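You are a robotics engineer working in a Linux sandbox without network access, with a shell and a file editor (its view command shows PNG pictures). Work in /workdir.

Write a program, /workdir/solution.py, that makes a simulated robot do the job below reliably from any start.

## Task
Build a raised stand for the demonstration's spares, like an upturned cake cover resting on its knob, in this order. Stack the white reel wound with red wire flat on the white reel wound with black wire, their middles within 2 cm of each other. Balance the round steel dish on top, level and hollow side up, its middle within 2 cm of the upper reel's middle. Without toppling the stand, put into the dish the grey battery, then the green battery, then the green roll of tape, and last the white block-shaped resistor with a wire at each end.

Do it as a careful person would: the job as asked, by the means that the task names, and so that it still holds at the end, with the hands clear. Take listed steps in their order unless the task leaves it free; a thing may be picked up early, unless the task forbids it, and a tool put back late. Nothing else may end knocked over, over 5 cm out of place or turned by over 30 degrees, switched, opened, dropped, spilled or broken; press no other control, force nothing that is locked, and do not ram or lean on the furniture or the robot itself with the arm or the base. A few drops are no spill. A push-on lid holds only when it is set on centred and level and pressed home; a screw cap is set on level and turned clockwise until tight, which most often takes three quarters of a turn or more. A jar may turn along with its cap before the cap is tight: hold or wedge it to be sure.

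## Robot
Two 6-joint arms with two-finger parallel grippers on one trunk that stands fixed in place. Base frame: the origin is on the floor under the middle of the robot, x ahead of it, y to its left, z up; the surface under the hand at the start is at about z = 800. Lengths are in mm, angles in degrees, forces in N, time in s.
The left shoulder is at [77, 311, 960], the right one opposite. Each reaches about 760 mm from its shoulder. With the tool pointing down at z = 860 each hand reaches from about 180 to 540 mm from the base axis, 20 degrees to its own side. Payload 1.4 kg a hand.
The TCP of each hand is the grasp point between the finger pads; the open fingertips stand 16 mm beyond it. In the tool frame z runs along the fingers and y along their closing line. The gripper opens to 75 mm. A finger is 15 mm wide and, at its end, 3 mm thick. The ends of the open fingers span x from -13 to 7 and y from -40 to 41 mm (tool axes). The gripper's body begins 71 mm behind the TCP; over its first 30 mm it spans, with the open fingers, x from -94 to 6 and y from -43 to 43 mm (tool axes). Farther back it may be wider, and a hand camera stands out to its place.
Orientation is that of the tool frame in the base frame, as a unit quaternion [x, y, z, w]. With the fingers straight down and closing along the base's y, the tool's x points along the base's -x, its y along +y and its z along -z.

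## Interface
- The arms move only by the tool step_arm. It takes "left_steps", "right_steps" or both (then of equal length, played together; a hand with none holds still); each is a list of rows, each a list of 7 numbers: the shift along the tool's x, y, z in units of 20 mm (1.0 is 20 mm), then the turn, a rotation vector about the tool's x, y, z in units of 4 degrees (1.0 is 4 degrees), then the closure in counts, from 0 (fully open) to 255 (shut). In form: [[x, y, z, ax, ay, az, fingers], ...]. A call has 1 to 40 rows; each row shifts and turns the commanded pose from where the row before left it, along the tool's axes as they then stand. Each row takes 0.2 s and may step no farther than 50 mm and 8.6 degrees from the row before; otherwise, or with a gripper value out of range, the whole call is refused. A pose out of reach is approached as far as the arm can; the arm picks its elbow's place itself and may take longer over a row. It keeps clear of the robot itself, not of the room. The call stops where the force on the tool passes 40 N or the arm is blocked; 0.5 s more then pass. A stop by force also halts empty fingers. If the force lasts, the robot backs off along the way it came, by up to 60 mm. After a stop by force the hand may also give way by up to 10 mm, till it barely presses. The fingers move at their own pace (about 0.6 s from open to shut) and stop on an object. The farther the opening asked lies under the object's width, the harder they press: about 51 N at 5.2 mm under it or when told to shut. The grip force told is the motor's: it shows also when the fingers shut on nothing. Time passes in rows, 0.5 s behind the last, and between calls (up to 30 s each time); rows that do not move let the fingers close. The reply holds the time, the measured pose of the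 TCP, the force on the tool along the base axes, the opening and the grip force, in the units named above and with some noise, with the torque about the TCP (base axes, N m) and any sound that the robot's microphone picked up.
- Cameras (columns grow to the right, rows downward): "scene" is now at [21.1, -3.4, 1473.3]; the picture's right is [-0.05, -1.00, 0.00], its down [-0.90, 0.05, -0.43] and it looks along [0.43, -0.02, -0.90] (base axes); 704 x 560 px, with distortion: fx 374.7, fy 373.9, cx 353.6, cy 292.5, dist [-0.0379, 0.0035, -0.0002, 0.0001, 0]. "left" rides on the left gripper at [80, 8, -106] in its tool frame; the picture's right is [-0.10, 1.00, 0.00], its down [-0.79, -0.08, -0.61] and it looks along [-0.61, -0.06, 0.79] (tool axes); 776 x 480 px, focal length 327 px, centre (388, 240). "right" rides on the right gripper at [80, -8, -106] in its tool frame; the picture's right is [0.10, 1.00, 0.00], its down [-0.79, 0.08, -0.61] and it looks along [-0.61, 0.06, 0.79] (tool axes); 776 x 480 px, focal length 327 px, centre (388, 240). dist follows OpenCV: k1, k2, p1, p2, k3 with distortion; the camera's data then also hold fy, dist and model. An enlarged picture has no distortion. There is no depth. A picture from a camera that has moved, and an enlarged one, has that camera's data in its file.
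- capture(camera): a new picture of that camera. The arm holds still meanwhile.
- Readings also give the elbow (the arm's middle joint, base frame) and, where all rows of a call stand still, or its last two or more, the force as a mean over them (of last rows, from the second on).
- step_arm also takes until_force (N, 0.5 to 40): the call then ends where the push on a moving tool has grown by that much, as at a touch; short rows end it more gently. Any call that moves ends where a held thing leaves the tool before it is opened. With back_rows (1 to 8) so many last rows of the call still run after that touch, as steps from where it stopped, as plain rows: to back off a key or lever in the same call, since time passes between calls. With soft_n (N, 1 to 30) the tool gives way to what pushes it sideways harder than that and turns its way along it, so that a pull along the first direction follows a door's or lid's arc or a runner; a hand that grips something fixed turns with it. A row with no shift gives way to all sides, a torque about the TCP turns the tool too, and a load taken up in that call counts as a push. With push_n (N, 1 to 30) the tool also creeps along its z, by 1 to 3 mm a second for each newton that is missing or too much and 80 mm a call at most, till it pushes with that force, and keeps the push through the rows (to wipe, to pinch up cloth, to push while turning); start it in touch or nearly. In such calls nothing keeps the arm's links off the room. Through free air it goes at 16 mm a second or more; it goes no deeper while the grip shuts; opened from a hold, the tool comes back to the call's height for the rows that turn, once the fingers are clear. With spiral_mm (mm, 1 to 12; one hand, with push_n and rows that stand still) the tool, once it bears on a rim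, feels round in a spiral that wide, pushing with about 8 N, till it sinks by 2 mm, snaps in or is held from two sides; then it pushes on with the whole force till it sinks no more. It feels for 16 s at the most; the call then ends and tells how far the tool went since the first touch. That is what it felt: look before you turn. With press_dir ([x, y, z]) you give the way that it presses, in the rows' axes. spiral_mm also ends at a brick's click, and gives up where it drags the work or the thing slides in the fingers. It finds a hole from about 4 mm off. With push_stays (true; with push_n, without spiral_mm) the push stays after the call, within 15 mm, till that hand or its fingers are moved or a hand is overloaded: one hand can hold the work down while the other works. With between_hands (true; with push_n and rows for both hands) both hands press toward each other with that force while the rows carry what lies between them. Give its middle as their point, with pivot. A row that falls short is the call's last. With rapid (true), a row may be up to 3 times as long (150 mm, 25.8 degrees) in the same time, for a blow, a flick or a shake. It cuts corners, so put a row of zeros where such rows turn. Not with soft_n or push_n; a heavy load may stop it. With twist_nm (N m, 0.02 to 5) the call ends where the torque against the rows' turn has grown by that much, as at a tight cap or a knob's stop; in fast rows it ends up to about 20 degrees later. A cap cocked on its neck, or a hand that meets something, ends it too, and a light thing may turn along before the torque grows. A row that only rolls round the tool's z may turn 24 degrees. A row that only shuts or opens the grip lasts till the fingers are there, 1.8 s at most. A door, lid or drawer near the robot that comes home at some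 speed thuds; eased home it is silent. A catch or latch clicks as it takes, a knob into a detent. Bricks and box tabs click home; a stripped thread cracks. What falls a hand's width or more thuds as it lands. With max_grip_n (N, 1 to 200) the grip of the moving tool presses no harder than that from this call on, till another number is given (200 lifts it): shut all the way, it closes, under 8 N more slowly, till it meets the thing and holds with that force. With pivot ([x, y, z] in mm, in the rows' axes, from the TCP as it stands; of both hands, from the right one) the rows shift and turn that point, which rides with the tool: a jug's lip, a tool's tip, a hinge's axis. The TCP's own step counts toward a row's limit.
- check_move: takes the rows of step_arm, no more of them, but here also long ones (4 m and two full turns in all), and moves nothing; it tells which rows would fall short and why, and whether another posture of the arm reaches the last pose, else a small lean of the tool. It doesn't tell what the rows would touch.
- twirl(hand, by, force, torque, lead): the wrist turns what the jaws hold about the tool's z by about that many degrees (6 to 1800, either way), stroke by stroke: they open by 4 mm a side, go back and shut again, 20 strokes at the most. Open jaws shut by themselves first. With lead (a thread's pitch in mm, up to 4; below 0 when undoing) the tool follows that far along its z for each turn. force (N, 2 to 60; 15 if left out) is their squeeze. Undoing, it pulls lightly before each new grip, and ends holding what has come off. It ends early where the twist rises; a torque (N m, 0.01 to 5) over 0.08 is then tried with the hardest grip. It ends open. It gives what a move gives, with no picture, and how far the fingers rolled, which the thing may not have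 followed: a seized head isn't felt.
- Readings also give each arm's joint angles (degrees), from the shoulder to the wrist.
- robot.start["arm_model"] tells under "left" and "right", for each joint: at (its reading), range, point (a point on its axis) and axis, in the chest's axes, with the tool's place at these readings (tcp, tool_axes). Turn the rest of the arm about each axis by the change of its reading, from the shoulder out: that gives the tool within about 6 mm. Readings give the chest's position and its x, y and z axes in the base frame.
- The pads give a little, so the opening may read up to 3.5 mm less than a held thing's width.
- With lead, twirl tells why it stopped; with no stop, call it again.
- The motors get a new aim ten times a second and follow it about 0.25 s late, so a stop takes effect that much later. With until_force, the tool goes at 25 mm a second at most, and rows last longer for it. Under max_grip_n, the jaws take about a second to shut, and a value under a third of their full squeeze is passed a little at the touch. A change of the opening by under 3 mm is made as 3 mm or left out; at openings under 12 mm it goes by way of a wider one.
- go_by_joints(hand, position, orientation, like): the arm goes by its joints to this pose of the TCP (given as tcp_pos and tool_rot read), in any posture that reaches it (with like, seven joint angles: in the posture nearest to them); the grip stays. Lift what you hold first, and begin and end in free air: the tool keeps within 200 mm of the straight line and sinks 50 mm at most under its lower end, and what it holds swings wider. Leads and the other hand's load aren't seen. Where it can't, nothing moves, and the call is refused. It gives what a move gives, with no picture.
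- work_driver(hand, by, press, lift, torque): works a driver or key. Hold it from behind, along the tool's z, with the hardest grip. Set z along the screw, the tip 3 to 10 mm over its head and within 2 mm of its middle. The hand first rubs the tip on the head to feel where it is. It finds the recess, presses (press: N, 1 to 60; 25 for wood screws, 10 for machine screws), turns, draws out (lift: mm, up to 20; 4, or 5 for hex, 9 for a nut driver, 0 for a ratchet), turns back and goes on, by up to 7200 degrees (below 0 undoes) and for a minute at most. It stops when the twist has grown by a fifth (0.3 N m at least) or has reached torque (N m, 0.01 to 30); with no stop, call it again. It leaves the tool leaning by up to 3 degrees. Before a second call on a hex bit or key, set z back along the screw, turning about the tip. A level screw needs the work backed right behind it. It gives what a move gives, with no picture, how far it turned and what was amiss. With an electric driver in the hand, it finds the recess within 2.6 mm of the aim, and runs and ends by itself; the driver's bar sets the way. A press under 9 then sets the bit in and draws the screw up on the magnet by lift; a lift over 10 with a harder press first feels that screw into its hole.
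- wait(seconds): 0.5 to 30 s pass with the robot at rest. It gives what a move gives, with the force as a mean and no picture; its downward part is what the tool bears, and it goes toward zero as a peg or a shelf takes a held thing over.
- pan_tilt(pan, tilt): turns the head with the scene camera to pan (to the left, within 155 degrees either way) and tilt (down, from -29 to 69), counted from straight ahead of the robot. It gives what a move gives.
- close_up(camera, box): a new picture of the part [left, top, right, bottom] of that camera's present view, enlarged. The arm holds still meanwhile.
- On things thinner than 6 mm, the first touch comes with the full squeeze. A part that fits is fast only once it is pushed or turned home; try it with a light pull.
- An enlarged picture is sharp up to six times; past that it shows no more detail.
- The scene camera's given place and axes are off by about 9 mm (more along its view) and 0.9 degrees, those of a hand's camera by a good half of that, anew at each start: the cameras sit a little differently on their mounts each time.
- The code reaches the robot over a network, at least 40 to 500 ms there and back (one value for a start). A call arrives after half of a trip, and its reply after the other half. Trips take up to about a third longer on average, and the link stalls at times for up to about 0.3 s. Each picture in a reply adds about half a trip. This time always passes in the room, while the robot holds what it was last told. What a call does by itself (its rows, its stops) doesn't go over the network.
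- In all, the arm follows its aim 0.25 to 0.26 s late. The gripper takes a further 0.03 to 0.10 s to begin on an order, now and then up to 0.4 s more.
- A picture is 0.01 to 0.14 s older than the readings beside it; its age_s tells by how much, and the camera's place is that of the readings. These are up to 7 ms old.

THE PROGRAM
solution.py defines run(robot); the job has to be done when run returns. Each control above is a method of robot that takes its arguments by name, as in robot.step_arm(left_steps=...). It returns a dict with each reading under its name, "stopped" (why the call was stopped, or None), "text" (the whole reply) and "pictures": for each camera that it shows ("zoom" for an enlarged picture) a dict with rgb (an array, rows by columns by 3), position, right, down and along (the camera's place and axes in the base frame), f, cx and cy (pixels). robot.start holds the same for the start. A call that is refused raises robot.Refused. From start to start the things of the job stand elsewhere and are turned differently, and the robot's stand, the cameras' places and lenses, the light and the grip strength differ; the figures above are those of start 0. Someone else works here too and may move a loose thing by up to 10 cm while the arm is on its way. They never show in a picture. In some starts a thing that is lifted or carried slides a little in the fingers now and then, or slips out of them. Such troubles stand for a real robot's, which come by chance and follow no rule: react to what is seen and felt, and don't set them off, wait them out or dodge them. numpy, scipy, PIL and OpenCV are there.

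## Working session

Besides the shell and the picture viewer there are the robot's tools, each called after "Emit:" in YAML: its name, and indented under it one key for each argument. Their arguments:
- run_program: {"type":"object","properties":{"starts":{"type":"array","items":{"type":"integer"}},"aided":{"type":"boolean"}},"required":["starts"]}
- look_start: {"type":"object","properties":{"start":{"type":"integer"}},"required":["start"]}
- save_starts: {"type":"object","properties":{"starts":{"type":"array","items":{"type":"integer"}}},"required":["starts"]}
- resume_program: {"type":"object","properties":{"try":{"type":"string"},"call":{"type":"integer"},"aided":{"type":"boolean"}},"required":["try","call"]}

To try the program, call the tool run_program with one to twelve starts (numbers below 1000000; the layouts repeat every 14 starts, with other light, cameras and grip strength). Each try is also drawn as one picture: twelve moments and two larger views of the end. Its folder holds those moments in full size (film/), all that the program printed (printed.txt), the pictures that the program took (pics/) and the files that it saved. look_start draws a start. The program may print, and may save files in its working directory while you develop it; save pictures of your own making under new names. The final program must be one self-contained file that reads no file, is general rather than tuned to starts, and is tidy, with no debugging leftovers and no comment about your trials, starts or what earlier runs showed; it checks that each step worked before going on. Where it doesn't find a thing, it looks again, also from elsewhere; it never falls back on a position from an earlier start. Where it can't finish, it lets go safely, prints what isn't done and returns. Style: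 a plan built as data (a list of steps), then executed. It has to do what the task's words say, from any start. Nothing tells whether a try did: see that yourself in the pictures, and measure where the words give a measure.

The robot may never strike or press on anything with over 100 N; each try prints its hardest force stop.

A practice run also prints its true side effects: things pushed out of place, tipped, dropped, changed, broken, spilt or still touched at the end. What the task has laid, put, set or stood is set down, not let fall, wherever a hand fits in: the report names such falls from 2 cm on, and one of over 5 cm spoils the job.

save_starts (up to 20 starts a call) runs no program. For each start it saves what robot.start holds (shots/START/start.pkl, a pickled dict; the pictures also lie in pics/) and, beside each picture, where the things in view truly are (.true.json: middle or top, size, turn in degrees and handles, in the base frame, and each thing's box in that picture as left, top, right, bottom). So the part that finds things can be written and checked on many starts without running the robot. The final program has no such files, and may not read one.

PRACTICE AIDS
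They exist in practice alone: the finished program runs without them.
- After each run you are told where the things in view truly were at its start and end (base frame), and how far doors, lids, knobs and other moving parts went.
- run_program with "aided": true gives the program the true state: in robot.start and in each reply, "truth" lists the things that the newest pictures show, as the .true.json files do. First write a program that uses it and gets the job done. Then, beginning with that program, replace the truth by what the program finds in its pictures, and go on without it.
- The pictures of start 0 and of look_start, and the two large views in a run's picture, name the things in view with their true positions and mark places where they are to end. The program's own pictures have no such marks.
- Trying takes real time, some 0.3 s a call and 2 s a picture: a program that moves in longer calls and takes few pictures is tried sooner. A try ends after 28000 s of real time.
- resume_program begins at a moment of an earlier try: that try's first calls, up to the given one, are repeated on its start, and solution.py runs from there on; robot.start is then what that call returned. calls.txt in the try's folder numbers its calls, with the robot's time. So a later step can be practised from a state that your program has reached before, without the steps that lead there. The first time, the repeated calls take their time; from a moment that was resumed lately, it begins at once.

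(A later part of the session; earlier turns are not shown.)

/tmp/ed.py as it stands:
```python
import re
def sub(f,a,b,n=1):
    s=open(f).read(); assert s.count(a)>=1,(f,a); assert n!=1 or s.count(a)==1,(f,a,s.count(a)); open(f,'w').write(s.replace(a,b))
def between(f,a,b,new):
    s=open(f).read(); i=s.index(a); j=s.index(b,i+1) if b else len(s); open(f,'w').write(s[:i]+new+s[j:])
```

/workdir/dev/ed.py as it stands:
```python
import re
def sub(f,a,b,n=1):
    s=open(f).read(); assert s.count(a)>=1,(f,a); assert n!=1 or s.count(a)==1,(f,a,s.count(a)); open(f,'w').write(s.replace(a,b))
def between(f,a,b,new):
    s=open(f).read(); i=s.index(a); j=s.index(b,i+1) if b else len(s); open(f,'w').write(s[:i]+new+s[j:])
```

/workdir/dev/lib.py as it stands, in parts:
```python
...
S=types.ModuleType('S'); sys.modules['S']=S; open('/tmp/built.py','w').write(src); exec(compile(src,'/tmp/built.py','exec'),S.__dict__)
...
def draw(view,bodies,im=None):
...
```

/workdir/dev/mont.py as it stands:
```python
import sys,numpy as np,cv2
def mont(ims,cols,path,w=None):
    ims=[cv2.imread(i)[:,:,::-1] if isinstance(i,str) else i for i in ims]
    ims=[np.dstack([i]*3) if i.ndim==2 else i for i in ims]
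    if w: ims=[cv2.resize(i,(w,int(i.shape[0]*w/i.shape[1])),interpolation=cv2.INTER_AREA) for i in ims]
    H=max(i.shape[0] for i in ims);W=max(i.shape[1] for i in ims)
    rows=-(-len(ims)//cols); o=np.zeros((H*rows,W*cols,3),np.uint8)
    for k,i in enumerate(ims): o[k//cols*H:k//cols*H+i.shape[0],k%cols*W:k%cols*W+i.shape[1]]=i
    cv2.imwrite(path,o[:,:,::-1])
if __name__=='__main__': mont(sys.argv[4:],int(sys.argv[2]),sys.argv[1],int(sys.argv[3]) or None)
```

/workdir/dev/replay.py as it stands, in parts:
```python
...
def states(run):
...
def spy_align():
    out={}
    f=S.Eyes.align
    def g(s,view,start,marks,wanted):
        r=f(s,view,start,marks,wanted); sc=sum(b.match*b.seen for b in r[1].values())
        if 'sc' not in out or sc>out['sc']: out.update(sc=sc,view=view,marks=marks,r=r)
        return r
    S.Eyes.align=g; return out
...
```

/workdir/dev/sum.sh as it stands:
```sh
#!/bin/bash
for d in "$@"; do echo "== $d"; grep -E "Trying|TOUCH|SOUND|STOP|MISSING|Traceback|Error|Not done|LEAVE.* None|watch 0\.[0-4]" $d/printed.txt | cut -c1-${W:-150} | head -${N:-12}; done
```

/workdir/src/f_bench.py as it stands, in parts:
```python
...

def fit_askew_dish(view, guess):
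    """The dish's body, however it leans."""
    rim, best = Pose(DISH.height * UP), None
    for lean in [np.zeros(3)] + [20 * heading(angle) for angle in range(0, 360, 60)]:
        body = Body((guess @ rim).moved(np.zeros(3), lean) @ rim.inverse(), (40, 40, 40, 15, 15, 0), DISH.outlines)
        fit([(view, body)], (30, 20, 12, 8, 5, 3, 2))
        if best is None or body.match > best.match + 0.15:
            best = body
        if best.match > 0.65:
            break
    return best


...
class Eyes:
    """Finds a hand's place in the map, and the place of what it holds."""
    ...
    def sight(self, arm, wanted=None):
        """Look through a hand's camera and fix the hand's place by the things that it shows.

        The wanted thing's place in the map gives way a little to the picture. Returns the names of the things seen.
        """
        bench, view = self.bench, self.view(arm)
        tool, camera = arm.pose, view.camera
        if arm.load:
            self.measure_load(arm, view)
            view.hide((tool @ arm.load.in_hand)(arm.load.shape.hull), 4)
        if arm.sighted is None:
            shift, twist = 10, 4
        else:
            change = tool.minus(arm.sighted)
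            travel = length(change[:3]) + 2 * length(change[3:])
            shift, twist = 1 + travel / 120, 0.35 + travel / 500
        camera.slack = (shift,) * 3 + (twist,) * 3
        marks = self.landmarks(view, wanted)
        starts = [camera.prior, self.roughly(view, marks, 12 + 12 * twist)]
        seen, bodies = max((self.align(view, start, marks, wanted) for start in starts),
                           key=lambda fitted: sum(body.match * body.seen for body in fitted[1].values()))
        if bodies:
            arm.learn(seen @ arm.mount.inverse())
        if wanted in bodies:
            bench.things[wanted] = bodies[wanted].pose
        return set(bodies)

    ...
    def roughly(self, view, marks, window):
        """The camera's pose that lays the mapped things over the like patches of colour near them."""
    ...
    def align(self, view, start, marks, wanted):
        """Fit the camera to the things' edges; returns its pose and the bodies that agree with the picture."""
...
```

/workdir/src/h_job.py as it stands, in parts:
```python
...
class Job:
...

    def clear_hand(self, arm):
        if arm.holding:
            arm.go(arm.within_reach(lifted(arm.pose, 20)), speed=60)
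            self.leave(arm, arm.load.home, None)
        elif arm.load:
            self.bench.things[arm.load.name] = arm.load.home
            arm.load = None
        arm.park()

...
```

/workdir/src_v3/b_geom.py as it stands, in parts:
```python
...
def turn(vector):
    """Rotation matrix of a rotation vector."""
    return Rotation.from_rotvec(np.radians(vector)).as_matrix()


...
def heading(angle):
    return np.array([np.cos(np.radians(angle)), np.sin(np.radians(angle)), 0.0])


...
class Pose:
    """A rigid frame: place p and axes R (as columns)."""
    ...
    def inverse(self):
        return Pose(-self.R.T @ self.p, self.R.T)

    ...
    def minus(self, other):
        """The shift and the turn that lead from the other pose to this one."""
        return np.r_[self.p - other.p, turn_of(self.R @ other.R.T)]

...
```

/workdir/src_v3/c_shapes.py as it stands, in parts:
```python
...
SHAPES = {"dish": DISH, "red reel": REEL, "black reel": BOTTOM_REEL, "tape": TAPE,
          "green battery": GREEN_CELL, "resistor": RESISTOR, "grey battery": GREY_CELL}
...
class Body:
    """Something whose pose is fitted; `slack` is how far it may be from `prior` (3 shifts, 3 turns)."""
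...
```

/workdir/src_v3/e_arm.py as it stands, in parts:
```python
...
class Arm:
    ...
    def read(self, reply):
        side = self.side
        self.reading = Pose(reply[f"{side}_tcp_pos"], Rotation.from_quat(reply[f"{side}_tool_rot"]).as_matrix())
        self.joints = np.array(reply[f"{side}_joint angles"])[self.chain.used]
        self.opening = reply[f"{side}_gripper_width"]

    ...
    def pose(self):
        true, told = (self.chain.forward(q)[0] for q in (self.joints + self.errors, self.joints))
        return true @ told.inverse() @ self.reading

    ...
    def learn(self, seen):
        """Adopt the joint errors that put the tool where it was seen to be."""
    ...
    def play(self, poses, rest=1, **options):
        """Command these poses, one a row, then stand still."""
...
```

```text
                                                                                                                                                                                                                                                                                                                                                                                                                                                                                                                                                                                                                                                                                                                                                                                                                                                                                                                                                                                                                                                                                                                                                                                                                                                                                                                                                                                                                                                                                                                                                                                                                                             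                                                                                                                                                                                                                                                                                                                                                                                                                                                                                                                                                                                                                                                                                                                                                                                                                                                                                                                                                    
.

start 121: the program ran to its end; ended at 375 s after 296 calls; force stops 0; side effects: none; picture: runs/029_start121/film.png
truly, at the start (base frame, mm): red reel of hook-up wire middle [454.0, 329.0, 812.0], turned -145.0 degrees; black reel of hook-up wire middle [459.0, -34.0, 812.0], turned 71.0 degrees; steel parts dish middle [401.0, 130.0, 821.0], turned 173.0 degrees; grey penlight cell middle [477.0, -233.0, 807.0], turned -128.0 degrees; green penlight cell middle [412.0, -223.0, 807.0], turned -145.0 degrees; insulating tape middle [491.0, -148.0, 809.0], turned 174.0 degrees; cement power resistor middle [344.0, -145.0, 804.0], turned -35.0 degrees; calculator clear key middle [591.0, -140.0, 816.0], slid to -0.0 (shut 0.0, open 2.0); calculator zero key middle [591.0, -163.0, 816.0], slid to -0.0 (shut 0.0, open 2.0); calculator equals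 key middle [591.0, -186.0, 816.0], slid to -0.0 (shut 0.0, open 2.0); calculator plus key middle [591.0, -209.0, 816.0], slid to -0.0 (shut 0.0, open 2.0); calculator one key middle [614.0, -140.0, 816.0], slid to -0.0 (shut 0.0, open 2.0); calculator two key middle [614.0, -163.0, 816.0], slid to -0.0 (shut 0.0, open 2.0); calculator three key middle [614.0, -186.0, 816.0], slid to -0.0 (shut 0.0, open 2.0); calculator minus key middle [614.0, -209.0, 816.0], slid to -0.0 (shut 0.0, open 2.0); calculator four key middle [636.0, -140.0, 816.0], slid to -0.0 (shut 0.0, open 2.0)
truly, at the end (base frame, mm): black reel of hook-up wire middle [459.0, -34.0, 812.0], turned 71.0 degrees; steel parts dish middle [462.0, -38.0, 869.0], turned 170.0 degrees; grey penlight cell middle [427.0, -14.0, 869.0], turned -117.0 degrees; green penlight cell middle [449.0, -24.0, 869.0], turned -116.0 degrees; insulating tape middle [488.0, -43.0, 871.0], turned 83.0 degrees; cement power resistor middle [446.0, -67.0, 866.0], turned -27.0 degrees
truly, parts that move: calculator clear key slides from 0 (shut) to 2 (open) mm: -0 at the start, -0 to -0 on the way, -0 at the end; calculator zero key slides from 0 (shut) to 2 (open) mm: -0 at the start, -0 to -0 on the way, -0 at the end; calculator equals key slides from 0 (shut) to 2 (open) mm: -0 at the start, -0 to -0 on the way, -0 at the end; calculator plus key slides from 0 (shut) to 2 (open) mm: -0 at the start, -0 to -0 on the way, -0 at the end; calculator one key slides from 0 (shut) to 2 (open) mm: -0 at the start, -0 to -0 on the way, -0 at the end; calculator two key slides from 0 (shut) to 2 (open) mm: -0 at the start, -0 to -0 on the way, -0 at the end; calculator three key slides from 0 (shut) to 2 (open) mm: -0 at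 the start, -0 to -0 on the way, -0 at the end; calculator minus key slides from 0 (shut) to 2 (open) mm: -0 at the start, -0 to -0 on the way, -0 at the end
                                                                                                                                                                                                                                                                                                                                                                                                                                                                                                                                                                                                                                                                                                                                                                                                                                                                                                                                                                                                                                                                                                                                                                                                                                                                                                                                                                                                                                                                                                                                                                                                                                                                                                                                                                                                                                                                                                                                                                                                                                                                                                                                                                                                                                                                                                                                  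                                                                                                                                                                                                                                                               
.

start 122: the program ran to its end; ended at 395 s after 347 calls; force stops 0; side effects: none; picture: runs/029_start122/film.png
truly, at the start (base frame, mm): red reel of hook-up wire middle [476.0, 383.0, 812.0], turned 125.0 degrees; black reel of hook-up wire middle [417.0, 29.0, 812.0], turned 25.0 degrees; steel parts dish middle [400.0, 162.0, 821.0], turned 95.0 degrees; grey penlight cell middle [422.0, -262.0, 807.0], turned 87.0 degrees; green penlight cell middle [397.0, -144.0, 807.0], turned -54.0 degrees; insulating tape middle [492.0, -102.0, 809.0], turned 58.0 degrees; cement power resistor middle [383.0, -42.0, 804.0], turned 16.0 degrees; calculator plus key middle [591.0, -159.0, 816.0], slid to -0.0 (shut 0.0, open 2.0); calculator equals key middle [591.0, -136.0, 816.0], slid to -0.0 (shut 0.0, open 2.0); calculator minus key middle [614.0, -159.0, 816.0], slid to -0.0 (shut 0.0, open 2.0); black meter lead plug middle [656.0, -337.0, 840.0], turned -90.0 degrees; red meter lead plug middle [656.0, -363.0, 840.0], turned -90.0 degrees; calculator zero key middle [591.0, -113.0, 816.0], slid to -0.0 (shut 0.0, open 2.0); calculator three key middle [614.0, -136.0, 816.0], slid to -0.0 (shut 0.0, open 2.0); calculator times key middle [636.0, -159.0, 816.0], slid to -0.0 (shut 0.0, open 2.0); calculator clear key middle [591.0, -90.0, 816.0], slid to -0.0 (shut 0.0, open 2.0)
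truly, at the end (base frame, mm): steel parts dish middle [421.0, 21.0, 869.0], turned 74.0 degrees; grey penlight cell middle [438.0, -27.0, 869.0], turned 18.0 degrees; green penlight cell middle [430.0, 4.0, 869.0], turned 10.0 degrees; insulating tape middle [419.0, 48.0, 871.0], turned 51.0 degrees; cement power resistor middle [388.0, 13.0, 866.0], turned -74.0 degrees
truly, parts that move: calculator plus key slides from 0 (shut) to 2 (open) mm: -0 at the start, -0 to -0 on the way, -0 at the end; calculator equals key slides from 0 (shut) to 2 (open) mm: -0 at the start, -0 to -0 on the way, -0 at the end; calculator minus key slides from 0 (shut) to 2 (open) mm: -0 at the start, -0 to -0 on the way, -0 at the end; calculator zero key slides from 0 (shut) to 2 (open) mm: -0 at the start, -0 to -0 on the way, -0 at the end; calculator three key slides from 0 (shut) to 2 (open) mm: -0 at the start, -0 to -0 on the way, -0 at the end; calculator times key slides from 0 (shut) to 2 (open) mm: -0 at the start, -0 to -0 on the way, -0 at the end; calculator clear key slides from 0 (shut) to 2 (open) mm: -0 at the start, -0 to -0 on the way, -0 at the end; calculator two key slides from 0 (shut) to 2 (open) mm: -0 at the start, -0 to -0 on the way, -0 at the end
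                                                                                                                                                                                                                                                                                                                                                                                                                                                                                                                                                                                                                                                                                                                                                                                                                                                                                                                                                                                                                                                                                                                                                                                                                                                                                                                                                                                                                                                                                                                                                                                                                                                                                                                                                                                                                                                                                                                                                                                                                                                                                                                                                                                                                                                                                                                                                                                                                                                                                                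                                                                                                 
.

start 123: the program ran to its end; ended at 374 s after 282 calls; force stops 0; side effects: none; picture: runs/029_start123/film.png
truly, at the start (base frame, mm): red reel of hook-up wire middle [427.0, 309.0, 812.0], turned -129.0 degrees; black reel of hook-up wire middle [388.0, 3.0, 812.0], turned 2.0 degrees; steel parts dish middle [404.0, 134.0, 821.0], turned -169.0 degrees; grey penlight cell middle [476.0, -353.0, 807.0], turned 107.0 degrees; green penlight cell middle [333.0, -252.0, 807.0], turned -59.0 degrees; insulating tape middle [532.0, -52.0, 809.0], turned -158.0 degrees; cement power resistor middle [349.0, -134.0, 804.0], turned 41.0 degrees; red supply lead middle [661.0, 338.0, 814.0]; red lead alligator clip middle [638.0, 123.0, 803.0], turned -104.0 degrees; black supply lead middle [695.0, 304.0, 815.0]; black lead alligator clip middle [700.0, 126.0, 803.0], turned -98.0 degrees; ballpoint pen middle [658.0, 66.0, 811.0], turned -167.0 degrees; ten-way switch block middle [720.0, 93.0, 810.0], turned -90.0 degrees; calculator clear key middle [591.0, -141.0, 816.0], slid to -0.0 (shut 0.0, open 2.0); calculator zero key middle [591.0, -164.0, 816.0], slid to -0.0 (shut 0.0, open 2.0); calculator equals key middle [591.0, -187.0, 816.0], slid to -0.0 (shut 0.0, open 2.0)
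truly, at the end (base frame, mm): red reel of hook-up wire middle [393.0, 1.0, 836.0], turned -158.0 degrees; black reel of hook-up wire middle [388.0, 3.0, 812.0], turned 2.0 degrees; steel parts dish middle [393.0, 0.0, 869.0], turned 174.0 degrees; grey penlight cell middle [357.0, 17.0, 869.0], turned -107.0 degrees; green penlight cell middle [381.0, 14.0, 869.0], turned 72.0 degrees; insulating tape middle [420.0, -2.0, 871.0], turned 156.0 degrees; cement power resistor middle [381.0, -33.0, 866.0], turned -18.0 degrees
truly, parts that move: calculator clear key slides from 0 (shut) to 2 (open) mm: -0 at the start, -0 to -0 on the way, -0 at the end; calculator zero key slides from 0 (shut) to 2 (open) mm: -0 at the start, -0 to -0 on the way, -0 at the end; calculator equals key slides from 0 (shut) to 2 (open) mm: -0 at the start, -0 to -0 on the way, -0 at the end; calculator plus key slides from 0 (shut) to 2 (open) mm: -0 at the start, -0 to -0 on the way, -0 at the end; calculator one key slides from 0 (shut) to 2 (open) mm: -0 at the start, -0 to -0 on the way, -0 at the end; calculator two key slides from 0 (shut) to 2 (open) mm: -0 at the start, -0 to -0 on the way, -0 at the end; calculator three key slides from 0 (shut) to 2 (open) mm: -0 at the start, -0 to -0 on the way, -0 at the end; calculator minus key slides from 0 (shut) to 2 (open) mm: -0 at the start, -0 to -0 on the way, -0 at the end
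                                                                                                                                                                                                                                                                                                                                                                                                                                                                                                                                                                                                                                                                                                                                                                                                                                                                                                                                                                                                                                                                                                                                                                                                                                                                                                                                                                                                                                                                                                                                                                                                                                                                                                                                                                                                                                                                                                                                                                                                                                                                                                                                                                                                                                                                                                                                                                                                                                                                                                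                                                                                                 
.
```

```bash
cd /workdir && bash dev/sum.sh runs/029_* | grep -v "TOUCH" | cut -c1-140; cat > dev/stack.py <<'E'
"""offsets within the stand as the program's own maps show them"""
from lib import *
for run in sys.argv[1:]:
    L=pickle.load(open(f'{run}/log.pkl','rb')); M=[r['things'] for c,a,r in L if c=='map']
    t=M[-1]; d=lambda a,b: round(float(np.linalg.norm((t[a][0]-t[b][0])[:2])),1) if a in t and b in t else None
    print(run[5:],'red-black',d('red reel','black reel'),'dish-red',d('dish','red reel'),'surveys',len(M),open(f'{run}/printed.txt').read().count('The stand is built'))
E
./py dev/stack.py runs/029_*
```

```text
== runs/029_start112
[84 101s] STOPPED stopped in row 8 (left hand): the held thing left the tool; the commanded pose is now the measured one
Trying to put the dish on the red reel: the left arm stopped: stopped in row 8 (left hand): the held thing left the tool; the commanded pose
Trying to put the grey battery into the dish: the grey battery isn't where it was
== runs/029_start113
Trying to put the red reel on the black reel: the red reel isn't where it was
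[100 133s] LEAVE tape None [ 485.  -190.   809.5] yaw 15 lean 22 side -0 
[140 182s] LEAVE resistor None [ 355.  -190.   804.5] yaw 20 lean 22 side -0 
== runs/029_start114
Trying to put the green battery into the dish: the green battery isn't where it was
[272 355s] LEAVE resistor None [355.  165.  804.5] yaw -25 lean 40 side -0 
== runs/029_start115
[88 111s] LEAVE tape None [500.  290.  809.5] yaw -1 lean 28 side -0 
== runs/029_start116
[80 99s] LEAVE grey battery None [ 445. -235.  807.] yaw 10 lean 22 side -0 
[237 268s] STOPPED stopped in row 6 (right hand): the held thing left the tool; the commanded pose is now the measured one
Trying to put the tape into the dish: the right arm stopped: stopped in row 6 (right hand): the held thing left the tool; the commanded pose
[238 270s] LEAVE tape None [ 524.1 -188.4  809.5] yaw 14 lean 22 side -0 
Trying to clear the right hand: the tape isn't in the hand
== runs/029_start117
== runs/029_start118
Trying to put the red reel on the black reel: the black reel isn't where it was
[42 66s] LEAVE red reel None [389.1 234.3 812. ] yaw 34 lean 22 side 0 
Trying to put the red reel on the black reel: the black reel isn't where it was
[87 131s] LEAVE red reel None [393.  236.4 812. ] yaw -11 lean 21 side 0 
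[182 263s] LEAVE resistor None [ 355.  -275.   804.5] yaw 5 lean 22 side -0 
[354 478s] STOPPED stopped in row 6 (right hand): the held thing left the tool; the commanded pose is now the measured one
Trying to put the tape into the dish: the right arm stopped: stopped in row 6 (right hand): the held thing left the tool; the commanded pose
[355 480s] LEAVE tape None [ 443.9 -196.   809.5] yaw 105 lean 34 side -0 
Trying to clear the right hand: the tape isn't in the hand
== runs/029_start119
[71 109s] LEAVE resistor None [370.  285.  804.5] yaw -3 lean 22 side 0 
== runs/029_start120
[79 93s] LEAVE resistor None [ 360.  -375.   804.5] yaw -14 lean 22 side 0 
Trying to put the resistor into the dish: the resistor isn't where it was
== runs/029_start121
== runs/029_start122
Trying to put the red reel on the black reel: the red reel isn't where it was
[90 99s] LEAVE resistor None [505.  260.  804.5] yaw -5 lean 22 side 0 
== runs/029_start123
029_start112 red-black 4.7 dish-red 2.2 surveys 9 1
029_start113 red-black 5.2 dish-red 1.2 surveys 10 1
029_start114 red-black 5.9 dish-red 2.6 surveys 9 1
029_start115 red-black 4.3 dish-red 1.3 surveys 8 1
029_start116 red-black 9.0 dish-red 0.6 surveys 9 1
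029_start117 red-black 3.5 dish-red 1.5 surveys 7 1
029_start118 red-black 5.8 dish-red 1.8 surveys 11 1
029_start119 red-black 2.6 dish-red 1.3 surveys 8 1
029_start120 red-black 5.9 dish-red 1.0 surveys 9 1
029_start121 red-black 3.6 dish-red 1.2 surveys 7 1
029_start122 red-black 6.3 dish-red 2.5 surveys 9 1
029_start123 red-black 4.5 dish-red 1.3 surveys 7 1
```

View /workdir/runs/029_start118/film.png

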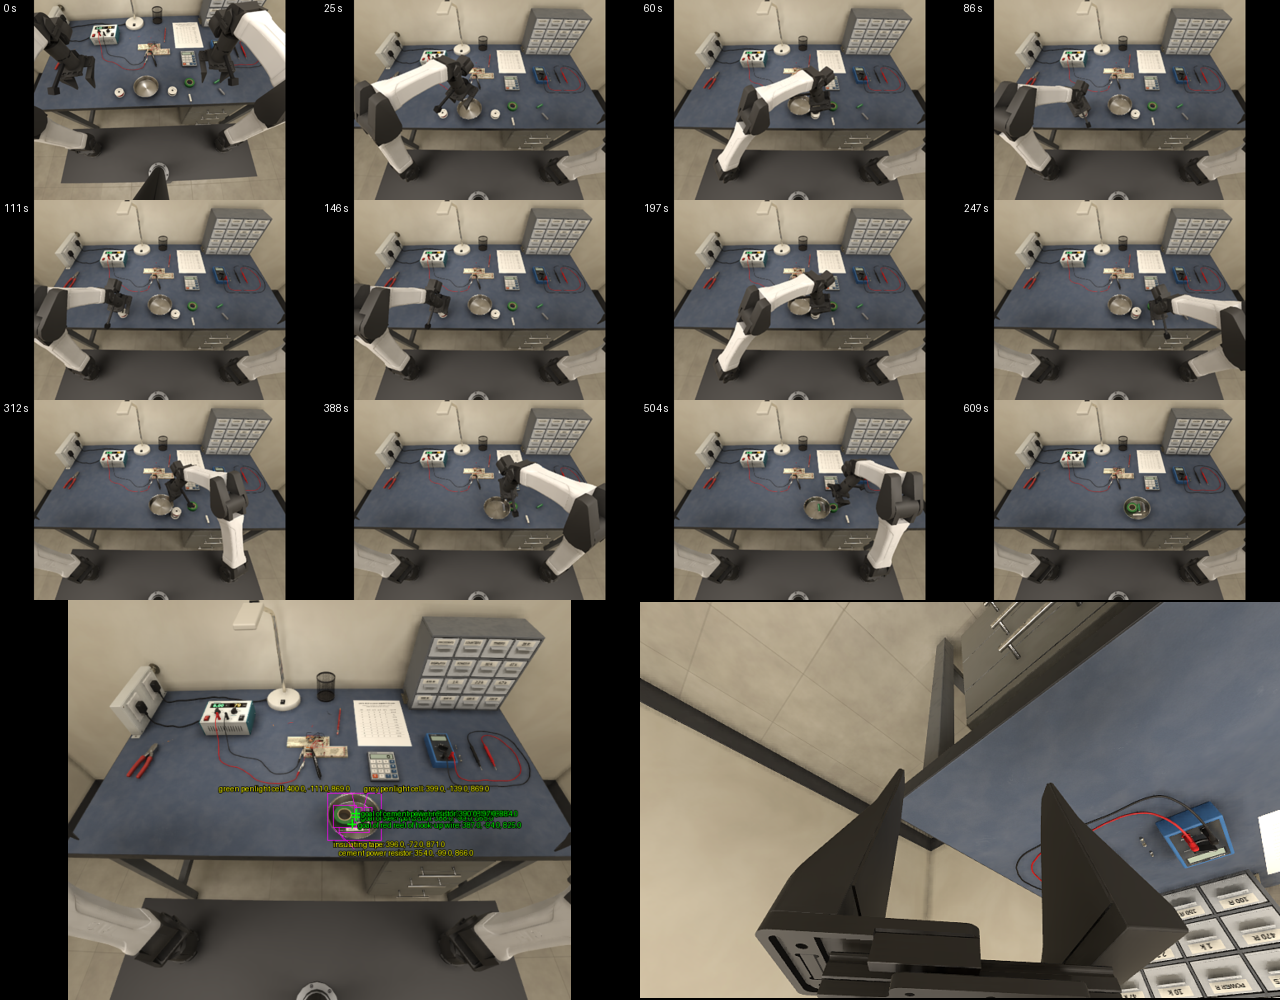

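```bash
cd /workdir && grep -E "CHOOSE \('red|LEAVE red reel black|sight left black|Trying" runs/029_start118/printed.txt | cut -c1-200 | head -14; grep -h "sight [a-z]* black reel" runs/029_*/printed.txt runs/022_*/printed.txt | grep -oE "!?black:?[0-9.]*\b" | grep -v "^black$" | sort | uniq -c; cat > /tmp/q.py <<'E'
from replay import *
out=spy_align(); ims=[]
for arm,b,eyes,w,reply in states('runs/029_start118'):
    if w!='black reel': continue
    out.clear(); pre=arm.pose; seen=eyes.sight(arm,w)
    v=out['view']; v.camera.pose=out['r'][0]
    bodies=[out['r'][1].get(n) or S.Body(p,outlines=S.SHAPES[n].outlines) for n,p in out['marks'].items()]
    print(seen,[(n,round(x.match,2),round(x.seen,2)) for n,x in out['r'][1].items()])
    ims.append(draw(v,bodies))
Image.fromarray(np.vstack([np.hstack(ims[:2]),np.hstack(ims[2:4])])).save('/tmp/t.png')
E
./py /tmp/q.py
```

```text
[16 10s] CHOOSE ('red reel', 'black reel') ('left', 'yaw 34 lean 22 side -0', 'room 31') 0.7s
[38 51s] LEAVE red reel black reel [ 0.  0. 36.] yaw -95 lean 21 side 0 
[41 63s]   sight left black reel fix [0. 0. 0. 0. 0. 0.] [!black !resis !tape !green] load 0.89 d[ 0.2  0.  -0.3  0.   0.1 -0. ] at [388.8 -82.9 885.5] tilt 0.4 
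Trying to put the red reel on the black reel: the black reel isn't where it was
[71 97s] CHOOSE ('red reel', 'black reel') ('left', 'yaw -11 lean 22 side 0', 'room 68') 0.8s
[84 119s] LEAVE red reel black reel [ 0.  0. 36.] yaw -95 lean 21 side 0 
[86 128s]   sight left black reel fix [0. 0. 0. 0. 0. 0.] [!black !resis !tape !green] load 0.90 d[ 0.1  0.  -0.1  0.   0.  -0.1] at [387.7 -82.5 883.7] tilt 0.4 
Trying to put the red reel on the black reel: the black reel isn't where it was
[115 161s] CHOOSE ('red reel', 'black reel') ('left', 'yaw -41 lean 22 side -0', 'room 68') 0.8s
[131 187s] LEAVE red reel black reel [ 0.  0. 36.] yaw -95 lean 21 side 0 
[133 196s]   sight left black reel fix [-12.    4.3  -8.3   1.2   0.3  -0.6] [black:0.6 !resis tape:1.0 !green] load 0.89 d[ 0.1  0.1 -0.  -0.2 -0.1  0.1] at [376.6 -79.2 879.1] tilt 1.0 
[136 200s]   sight left black reel fix [-1.8 -0.6 -0.4 -0.   0.2 -0.3] [black:0.5 !resis tape:1.0 !green !grey ] load 0.90 d[-0.  -0.   0.1  0.  -0.   0. ] at [386.5 -85.2 855.1] tilt 0.4 
[143 208s]   sight left black reel fix [0. 0. 0. 0. 0. 0.] [!black !resis !tape !green !grey ] load 0.76 d[ 0.1 -0.  -0.2  0.   0.   0. ] at [388.4 -82.6 841.1] tilt 0.1 
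Trying to put the tape into the dish: the right arm stopped: stopped in row 6 (right hand): the held thing left the tool; the commanded pose is now the measured one
      3 !black
      2 black:0.5
      7 black:0.6
     15 black:0.7
     19 black:0.8
     12 black:0.9
     16 black:1.0
set() []
set() []
{'black reel', 'tape'} [('black reel', np.float64(0.65), np.float64(0.79)), ('tape', np.float64(0.98), np.float64(0.46))]
{'black reel', 'tape'} [('black reel', np.float64(0.47), np.float64(0.62)), ('tape', np.float64(1.0), np.float64(0.21))]
set() []
```

View /tmp/t.png

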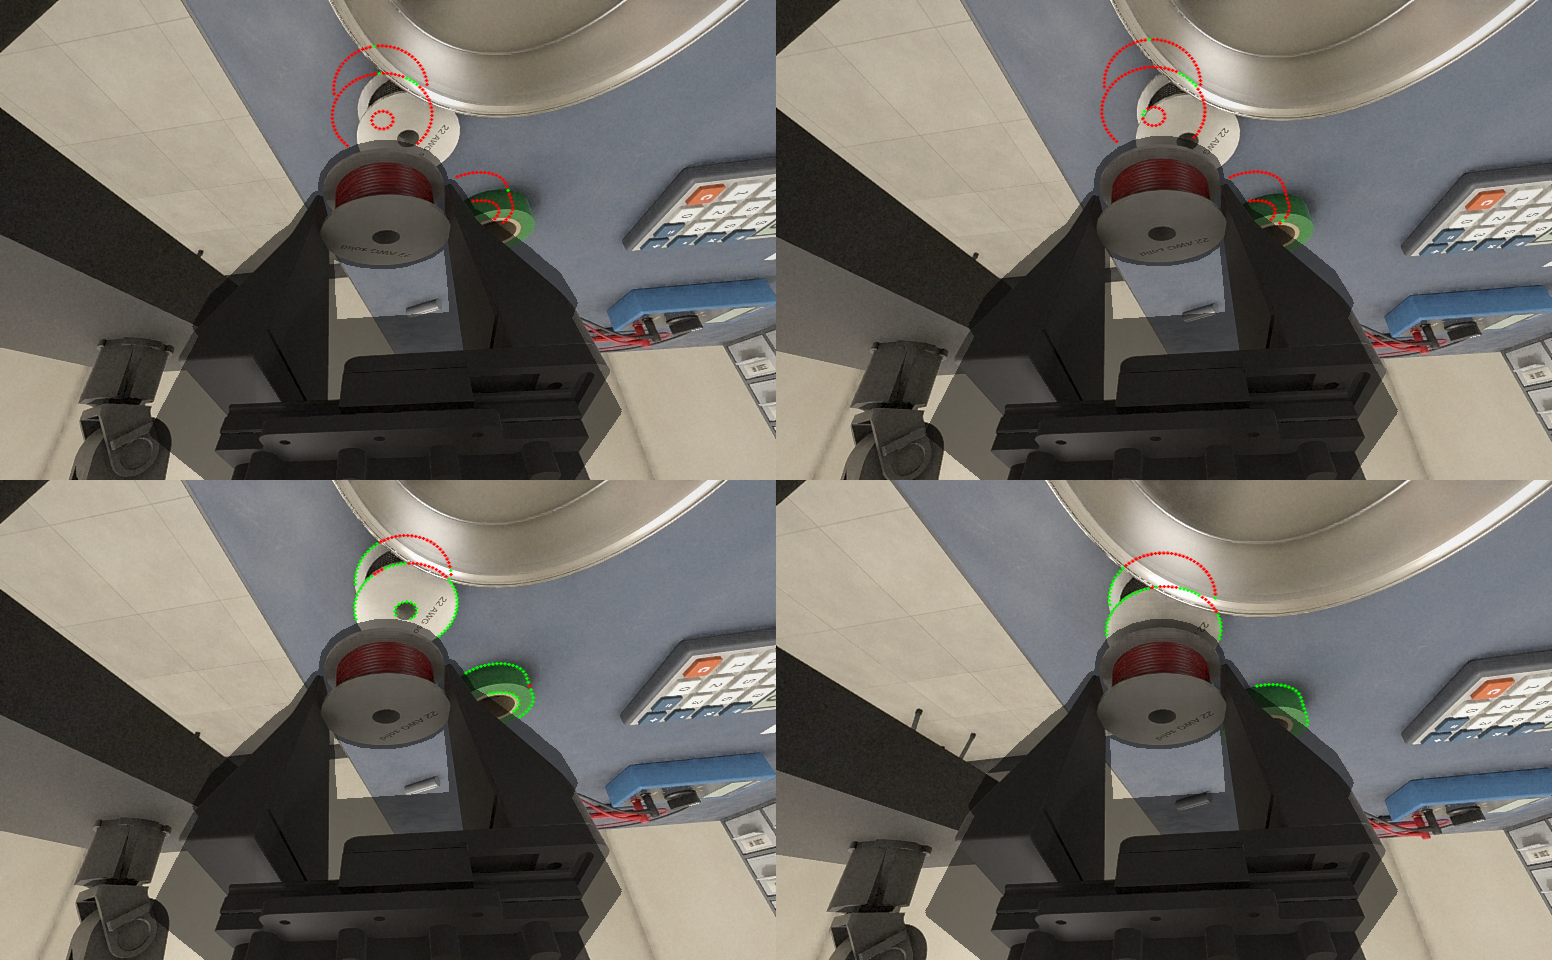

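```bash
cd /workdir && cat > /tmp/e.py <<'E'
import sys; sys.path.insert(0,'dev')
from ed import *
f='src/f_bench.py'
between(f,'        starts = [camera.prior, self.roughly(','        if bodies:\n            arm.learn','''        likeliest = [camera.prior, self.roughly(view, marks, 12 + 12 * twist)]
        farther = [camera.prior @ Pose(R=turn(5 * heading(angle))) for angle in range(0, 360, 45)]
        for starts in (likeliest, farther):
            seen, bodies = max((self.align(view, start, marks, wanted) for start in starts),
                               key=lambda fitted: agreement(fitted[1]))
            if agreement(bodies) > (0 if starts is likeliest else 0.35):
                break
        else:
            return set()
''')
sub(f,'''        if bodies:
            arm.learn(seen @ arm.mount.inverse())
''','''        arm.learn(seen @ arm.mount.inverse())
''')
sub(f,'''def fit_askew_dish(''','''def agreement(bodies):
    return sum(body.match * body.seen for body in bodies.values())


def fit_askew_dish(''')
E
python3 /tmp/e.py && cat > /tmp/q.py <<'E'
from replay import *
calls=[0]; f=S.Eyes.align
def g(*a): calls[0]+=1; return f(*a)
S.Eyes.align=g
for run in sys.argv[1:]:
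    if not os.path.exists(f'{run}/log.pkl'): continue
    n=0
    for arm,b,eyes,w,reply in states(run):
        calls[0]=0; pre=arm.pose; seen=eyes.sight(arm,w)
        if calls[0]>2:
            n+=1
            if seen: print(run[5:],reply['pictures'][arm.side]['file'].split('/')[-1],w,seen,arm.pose.minus(pre).round(1),arm.load and arm.load.name,flush=True)
E
(timeout 570 ./py /tmp/q.py runs/029_* > /tmp/o1.txt 2>&1 & timeout 570 ./py /tmp/q.py runs/022_* runs/021_* > /tmp/o2.txt 2>&1; wait); cat /tmp/o1.txt /tmp/o2.txt | cut -c1-200
```

```text
029_start118 049_left.png black reel {'black reel', 'tape'} [-13.3   6.2  -8.6   1.9   0.8  -0.4] red reel
029_start118 104_left.png black reel {'black reel', 'tape'} [-12.8   6.  -10.5   1.8   0.7  -0.4] red reel
```

```bash
cd /workdir && cat > /tmp/e.py <<'E'
import sys; sys.path.insert(0,'dev')
from ed import *
sub('src/h_job.py','''    def clear_hand(self, arm):
        if arm.holding:
''','''    def clear_hand(self, arm):
        if arm.load:
            # If the thing has slipped out, the fingers need a moment to shut.
            arm.play([], rest=4)
        if arm.holding:
''')
E
python3 /tmp/e.py && ./build && rm -rf src_v3 && cp -r src src_v3
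```

```text
1801 solution.py
```

Emit:
run_program:
  starts: [124,125,126,127,128,129,130,131,132,133,134,135]

```text
start 124: the program ran to its end; ended at 338 s after 284 calls; force stops 0; side effects: none; picture: runs/030_start124/film.png
truly, at the start (base frame, mm): red reel of hook-up wire middle [381.0, 271.0, 812.0], turned -151.0 degrees; black reel of hook-up wire middle [366.0, -50.0, 812.0], turned -59.0 degrees; steel parts dish middle [401.0, 120.0, 821.0], turned -173.0 degrees; grey penlight cell middle [533.0, -315.0, 807.0], turned -11.0 degrees; green penlight cell middle [374.0, -180.0, 807.0], turned 46.0 degrees; insulating tape middle [479.0, -246.0, 809.0], turned -75.0 degrees; cement power resistor middle [323.0, -259.0, 804.0], turned 58.0 degrees; red supply lead middle [661.0, 288.0, 814.0]; calculator clear key middle [591.0, -191.0, 816.0], slid to -0.0 (shut 0.0, open 2.0); calculator zero key middle [591.0, -214.0, 816.0], slid to -0.0 (shut 0.0, open 2.0); calculator equals key middle [591.0, -237.0, 816.0], slid to -0.0 (shut 0.0, open 2.0); calculator plus key middle [591.0, -260.0, 816.0], slid to -0.0 (shut 0.0, open 2.0); calculator one key middle [614.0, -191.0, 816.0], slid to -0.0 (shut 0.0, open 2.0); calculator two key middle [614.0, -214.0, 816.0], slid to -0.0 (shut 0.0, open 2.0); calculator three key middle [614.0, -237.0, 816.0], slid to -0.0 (shut 0.0, open 2.0); black supply lead middle [695.0, 254.0, 815.0]
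truly, at the end (base frame, mm): red reel of hook-up wire middle [370.0, -54.0, 836.0], turned -100.0 degrees; black reel of hook-up wire middle [366.0, -51.0, 812.0], turned -59.0 degrees; steel parts dish middle [372.0, -54.0, 869.0], turned 168.0 degrees; grey penlight cell middle [389.0, -93.0, 869.0], turned 11.0 degrees; green penlight cell middle [381.0, -70.0, 869.0], turned 10.0 degrees; insulating tape middle [374.0, -28.0, 871.0], turned -14.0 degrees; cement power resistor middle [336.0, -58.0, 866.0], turned 100.0 degrees
truly, parts that move: calculator clear key slides from 0 (shut) to 2 (open) mm: -0 at the start, -0 to -0 on the way, -0 at the end; calculator zero key slides from 0 (shut) to 2 (open) mm: -0 at the start, -0 to -0 on the way, -0 at the end; calculator equals key slides from 0 (shut) to 2 (open) mm: -0 at the start, -0 to -0 on the way, -0 at the end; calculator plus key slides from 0 (shut) to 2 (open) mm: -0 at the start, -0 to -0 on the way, -0 at the end; calculator one key slides from 0 (shut) to 2 (open) mm: -0 at the start, -0 to -0 on the way, -0 at the end; calculator two key slides from 0 (shut) to 2 (open) mm: -0 at the start, -0 to -0 on the way, -0 at the end; calculator three key slides from 0 (shut) to 2 (open) mm: -0 at the start, -0 to -0 on the way, -0 at the end; red lead clip jaw turns from 0 (shut) to 21 (open) degrees: 0.1 at the start, 0.1 to 0.1 on the way, 0.1 at the end
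                                                                                                                                                                                                                                                                                                                                                                                                                                                                                                                                                                                                                                                                                                                                                                                                                                                                                                                                                                                                                                                                                                                                                                                                                                                                                                                                                                                                                                                                                                                                                                                                                                                                                                                                                                                                                                                                                                                                                                                                                                                                                                                                                                                                                                                                                                                                                                                                                                                                                                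                                                                                                 
.

start 125: the program ran to its end; ended at 520 s after 378 calls; force stops 0; side effects: none; picture: runs/030_start125/film.png
truly, at the start (base frame, mm): red reel of hook-up wire middle [441.0, 335.0, 812.0], turned 169.0 degrees; black reel of hook-up wire middle [483.0, -22.0, 812.0], turned 45.0 degrees; steel parts dish middle [511.0, 166.0, 821.0], turned -113.0 degrees; grey penlight cell middle [593.0, -261.0, 807.0], turned -26.0 degrees; green penlight cell middle [447.0, -325.0, 807.0], turned -147.0 degrees; insulating tape middle [559.0, -123.0, 809.0], turned -10.0 degrees; cement power resistor middle [422.0, -72.0, 804.0], turned 96.0 degrees; calculator plus key middle [641.0, -160.0, 816.0], slid to -0.0 (shut 0.0, open 2.0); calculator equals key middle [641.0, -137.0, 816.0], slid to -0.0 (shut 0.0, open 2.0); calculator minus key middle [664.0, -160.0, 816.0], slid to -0.0 (shut 0.0, open 2.0); calculator zero key middle [641.0, -114.0, 816.0], slid to -0.0 (shut 0.0, open 2.0); black meter lead plug middle [706.0, -337.0, 840.0], turned -90.0 degrees; calculator three key middle [664.0, -137.0, 816.0], slid to -0.0 (shut 0.0, open 2.0); red lead alligator clip middle [688.0, 173.0, 803.0], turned -104.0 degrees; red meter lead plug middle [706.0, -363.0, 840.0], turned -90.0 degrees; pen click button middle [641.0, 101.0, 804.0], slid to -0.0 (shut 0.0, open 6.0)
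truly, at the end (base frame, mm): red reel of hook-up wire middle [487.0, -27.0, 836.0], turned 126.0 degrees; black reel of hook-up wire middle [483.0, -22.0, 812.0], turned 45.0 degrees; steel parts dish middle [488.0, -28.0, 869.0], turned -117.0 degrees; grey penlight cell middle [495.0, -75.0, 869.0], turned 4.0 degrees; green penlight cell middle [494.0, -46.0, 869.0], turned -177.0 degrees; insulating tape middle [493.0, -5.0, 871.0], turned 32.0 degrees; cement power resistor middle [453.0, -31.0, 866.0], turned 94.0 degrees
truly, parts that move: calculator plus key slides from 0 (shut) to 2 (open) mm: -0 at the start, -0 to -0 on the way, -0 at the end; calculator equals key slides from 0 (shut) to 2 (open) mm: -0 at the start, -0 to -0 on the way, -0 at the end; calculator minus key slides from 0 (shut) to 2 (open) mm: -0 at the start, -0 to -0 on the way, -0 at the end; calculator zero key slides from 0 (shut) to 2 (open) mm: -0 at the start, -0 to -0 on the way, -0 at the end; calculator three key slides from 0 (shut) to 2 (open) mm: -0 at the start, -0 to -0 on the way, -0 at the end; pen click button slides from 0 (shut) to 6 (open) mm: -0 at the start, -0 to -0 on the way, -0 at the end; calculator times key slides from 0 (shut) to 2 (open) mm: -0 at the start, -0 to -0 on the way, -0 at the end; calculator clear key slides from 0 (shut) to 2 (open) mm: -0 at the start, -0 to -0 on the way, -0 at the end
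                                                                                                                                                                                                                                                                                                                                                                                                                                                                                                                                                                                                                                                                                                                                                                                                                                                                                                                                                                                                                                                                                                                                                                                                                                                                                                                                                                                                                                                                                                                                                                                                                                                                                                                                                                                                                                                                                                                                                                                                                                                                                                                                                                                                                                                                                                                                                                                                                                                                                                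                                                                                                 
.

start 126: the program ran to its end; ended at 405 s after 321 calls; force stops 0; side effects: none; picture: runs/030_start126/film.png
truly, at the start (base frame, mm): red reel of hook-up wire middle [477.0, 265.0, 812.0], turned -150.0 degrees; black reel of hook-up wire middle [454.0, 7.0, 812.0], turned 18.0 degrees; steel parts dish middle [430.0, 130.0, 821.0], turned -90.0 degrees; grey penlight cell middle [545.0, -266.0, 807.0], turned -90.0 degrees; green penlight cell middle [335.0, -314.0, 807.0], turned 136.0 degrees; insulating tape middle [507.0, -126.0, 809.0], turned -50.0 degrees; cement power resistor middle [359.0, -188.0, 804.0], turned -11.0 degrees; calculator plus key middle [591.0, -209.0, 816.0], slid to -0.0 (shut 0.0, open 2.0); calculator equals key middle [591.0, -186.0, 816.0], slid to -0.0 (shut 0.0, open 2.0); calculator minus key middle [614.0, -209.0, 816.0], slid to -0.0 (shut 0.0, open 2.0); calculator zero key middle [591.0, -163.0, 816.0], slid to -0.0 (shut 0.0, open 2.0); calculator three key middle [614.0, -186.0, 816.0], slid to -0.0 (shut 0.0, open 2.0); calculator clear key middle [591.0, -140.0, 816.0], slid to -0.0 (shut 0.0, open 2.0); calculator times key middle [636.0, -209.0, 816.0], slid to -0.0 (shut 0.0, open 2.0); calculator two key middle [614.0, -163.0, 816.0], slid to -0.0 (shut 0.0, open 2.0); calculator six key middle [636.0, -186.0, 816.0], slid to -0.0 (shut 0.0, open 2.0)
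truly, at the end (base frame, mm): red reel of hook-up wire middle [456.0, 5.0, 836.0], turned -168.0 degrees; black reel of hook-up wire middle [454.0, 7.0, 812.0], turned 18.0 degrees; steel parts dish middle [456.0, 4.0, 869.0], turned -101.0 degrees; grey penlight cell middle [468.0, -42.0, 869.0], turned 9.0 degrees; green penlight cell middle [464.0, -14.0, 869.0], turned -174.0 degrees; insulating tape middle [457.0, 29.0, 871.0], turned -61.0 degrees; cement power resistor middle [422.0, -6.0, 866.0], turned 101.0 degrees
truly, parts that move: calculator plus key slides from 0 (shut) to 2 (open) mm: -0 at the start, -0 to -0 on the way, -0 at the end; calculator equals key slides from 0 (shut) to 2 (open) mm: -0 at the start, -0 to -0 on the way, -0 at the end; calculator minus key slides from 0 (shut) to 2 (open) mm: -0 at the start, -0 to -0 on the way, -0 at the end; calculator zero key slides from 0 (shut) to 2 (open) mm: -0 at the start, -0 to -0 on the way, -0 at the end; calculator three key slides from 0 (shut) to 2 (open) mm: -0 at the start, -0 to -0 on the way, -0 at the end; calculator clear key slides from 0 (shut) to 2 (open) mm: -0 at the start, -0 to -0 on the way, -0 at the end; calculator times key slides from 0 (shut) to 2 (open) mm: -0 at the start, -0 to -0 on the way, -0 at the end; calculator two key slides from 0 (shut) to 2 (open) mm: -0 at the start, -0 to -0 on the way, -0 at the end
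                                                                                                                                                                                                                                                                                                                                                                                                                                                                                                                                                                                                                                                                                                                                                                                                                                                                                                                                                                                                                                                                                                                                                                                                                                                                                                                                                                                                                                                                                                                                                                                                                                                                                                                                                                                                                                                                                                                                                                                                                                                                                                                                                                                                                                                                                                                                                                                                                                                                                                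                                                                                                 
.

start 127: the program ran to its end; ended at 559 s after 382 calls; force stops 0; side effects: none; picture: runs/030_start127/film.png
truly, at the start (base frame, mm): red reel of hook-up wire middle [471.0, 292.0, 812.0], turned -160.0 degrees; black reel of hook-up wire middle [430.0, -30.0, 812.0], turned -90.0 degrees; steel parts dish middle [457.0, 108.0, 821.0], turned 84.0 degrees; green penlight cell middle [399.0, -391.0, 807.0], turned 100.0 degrees; insulating tape middle [498.0, -115.0, 809.0], turned 77.0 degrees; cement power resistor middle [376.0, -92.0, 804.0], turned -96.0 degrees; calculator clear key middle [591.0, -140.0, 816.0], slid to -0.0 (shut 0.0, open 2.0); calculator zero key middle [591.0, -163.0, 816.0], slid to -0.0 (shut 0.0, open 2.0); calculator equals key middle [591.0, -186.0, 816.0], slid to -0.0 (shut 0.0, open 2.0); calculator plus key middle [591.0, -209.0, 816.0], slid to -0.0 (shut 0.0, open 2.0); calculator one key middle [614.0, -140.0, 816.0], slid to -0.0 (shut 0.0, open 2.0); calculator two key middle [614.0, -163.0, 816.0], slid to -0.0 (shut 0.0, open 2.0); calculator three key middle [614.0, -186.0, 816.0], slid to -0.0 (shut 0.0, open 2.0); calculator minus key middle [614.0, -209.0, 816.0], slid to -0.0 (shut 0.0, open 2.0); calculator four key middle [636.0, -140.0, 816.0], slid to -0.0 (shut 0.0, open 2.0); calculator five key middle [636.0, -163.0, 816.0], slid to -0.0 (shut 0.0, open 2.0)
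truly, at the end (base frame, mm): red reel of hook-up wire middle [432.0, -34.0, 836.0], turned 160.0 degrees; black reel of hook-up wire middle [430.0, -30.0, 812.0], turned -90.0 degrees; steel parts dish middle [435.0, -34.0, 869.0], turned 68.0 degrees; grey penlight cell middle [395.0, -10.0, 869.0], turned 64.0 degrees; green penlight cell middle [419.0, -21.0, 869.0], turned -113.0 degrees; insulating tape middle [459.0, -39.0, 871.0], turned 50.0 degrees; cement power resistor middle [420.0, -65.0, 866.0], turned 158.0 degrees
truly, parts that move: calculator clear key slides from 0 (shut) to 2 (open) mm: -0 at the start, -0 to -0 on the way, -0 at the end; calculator zero key slides from 0 (shut) to 2 (open) mm: -0 at the start, -0 to -0 on the way, -0 at the end; calculator equals key slides from 0 (shut) to 2 (open) mm: -0 at the start, -0 to -0 on the way, -0 at the end; calculator plus key slides from 0 (shut) to 2 (open) mm: -0 at the start, -0 to -0 on the way, -0 at the end; calculator one key slides from 0 (shut) to 2 (open) mm: -0 at the start, -0 to -0 on the way, -0 at the end; calculator two key slides from 0 (shut) to 2 (open) mm: -0 at the start, -0 to -0 on the way, -0 at the end; calculator three key slides from 0 (shut) to 2 (open) mm: -0 at the start, -0 to -0 on the way, -0 at the end; calculator minus key slides from 0 (shut) to 2 (open) mm: -0 at the start, -0 to -0 on the way, -0 at the end
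                                                                                                                                                                                                                                                                                                                                                                                                                                                                                                                                                                                                                                                                                                                                                                                                                                                                                                                                                                                                                                                                                                                                                                                                                                                                                                                                                                                                                                                                                                                                                                                                                                                                                                                                                                                                                                                                                                                                                                                                                                                                                                                                                                                                                                                                                                                                                                                                                                                                                                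                                                                                                 
.

start 128: the program ran to its end; ended at 360 s after 317 calls; force stops 0; side effects: none; picture: runs/030_start128/film.png
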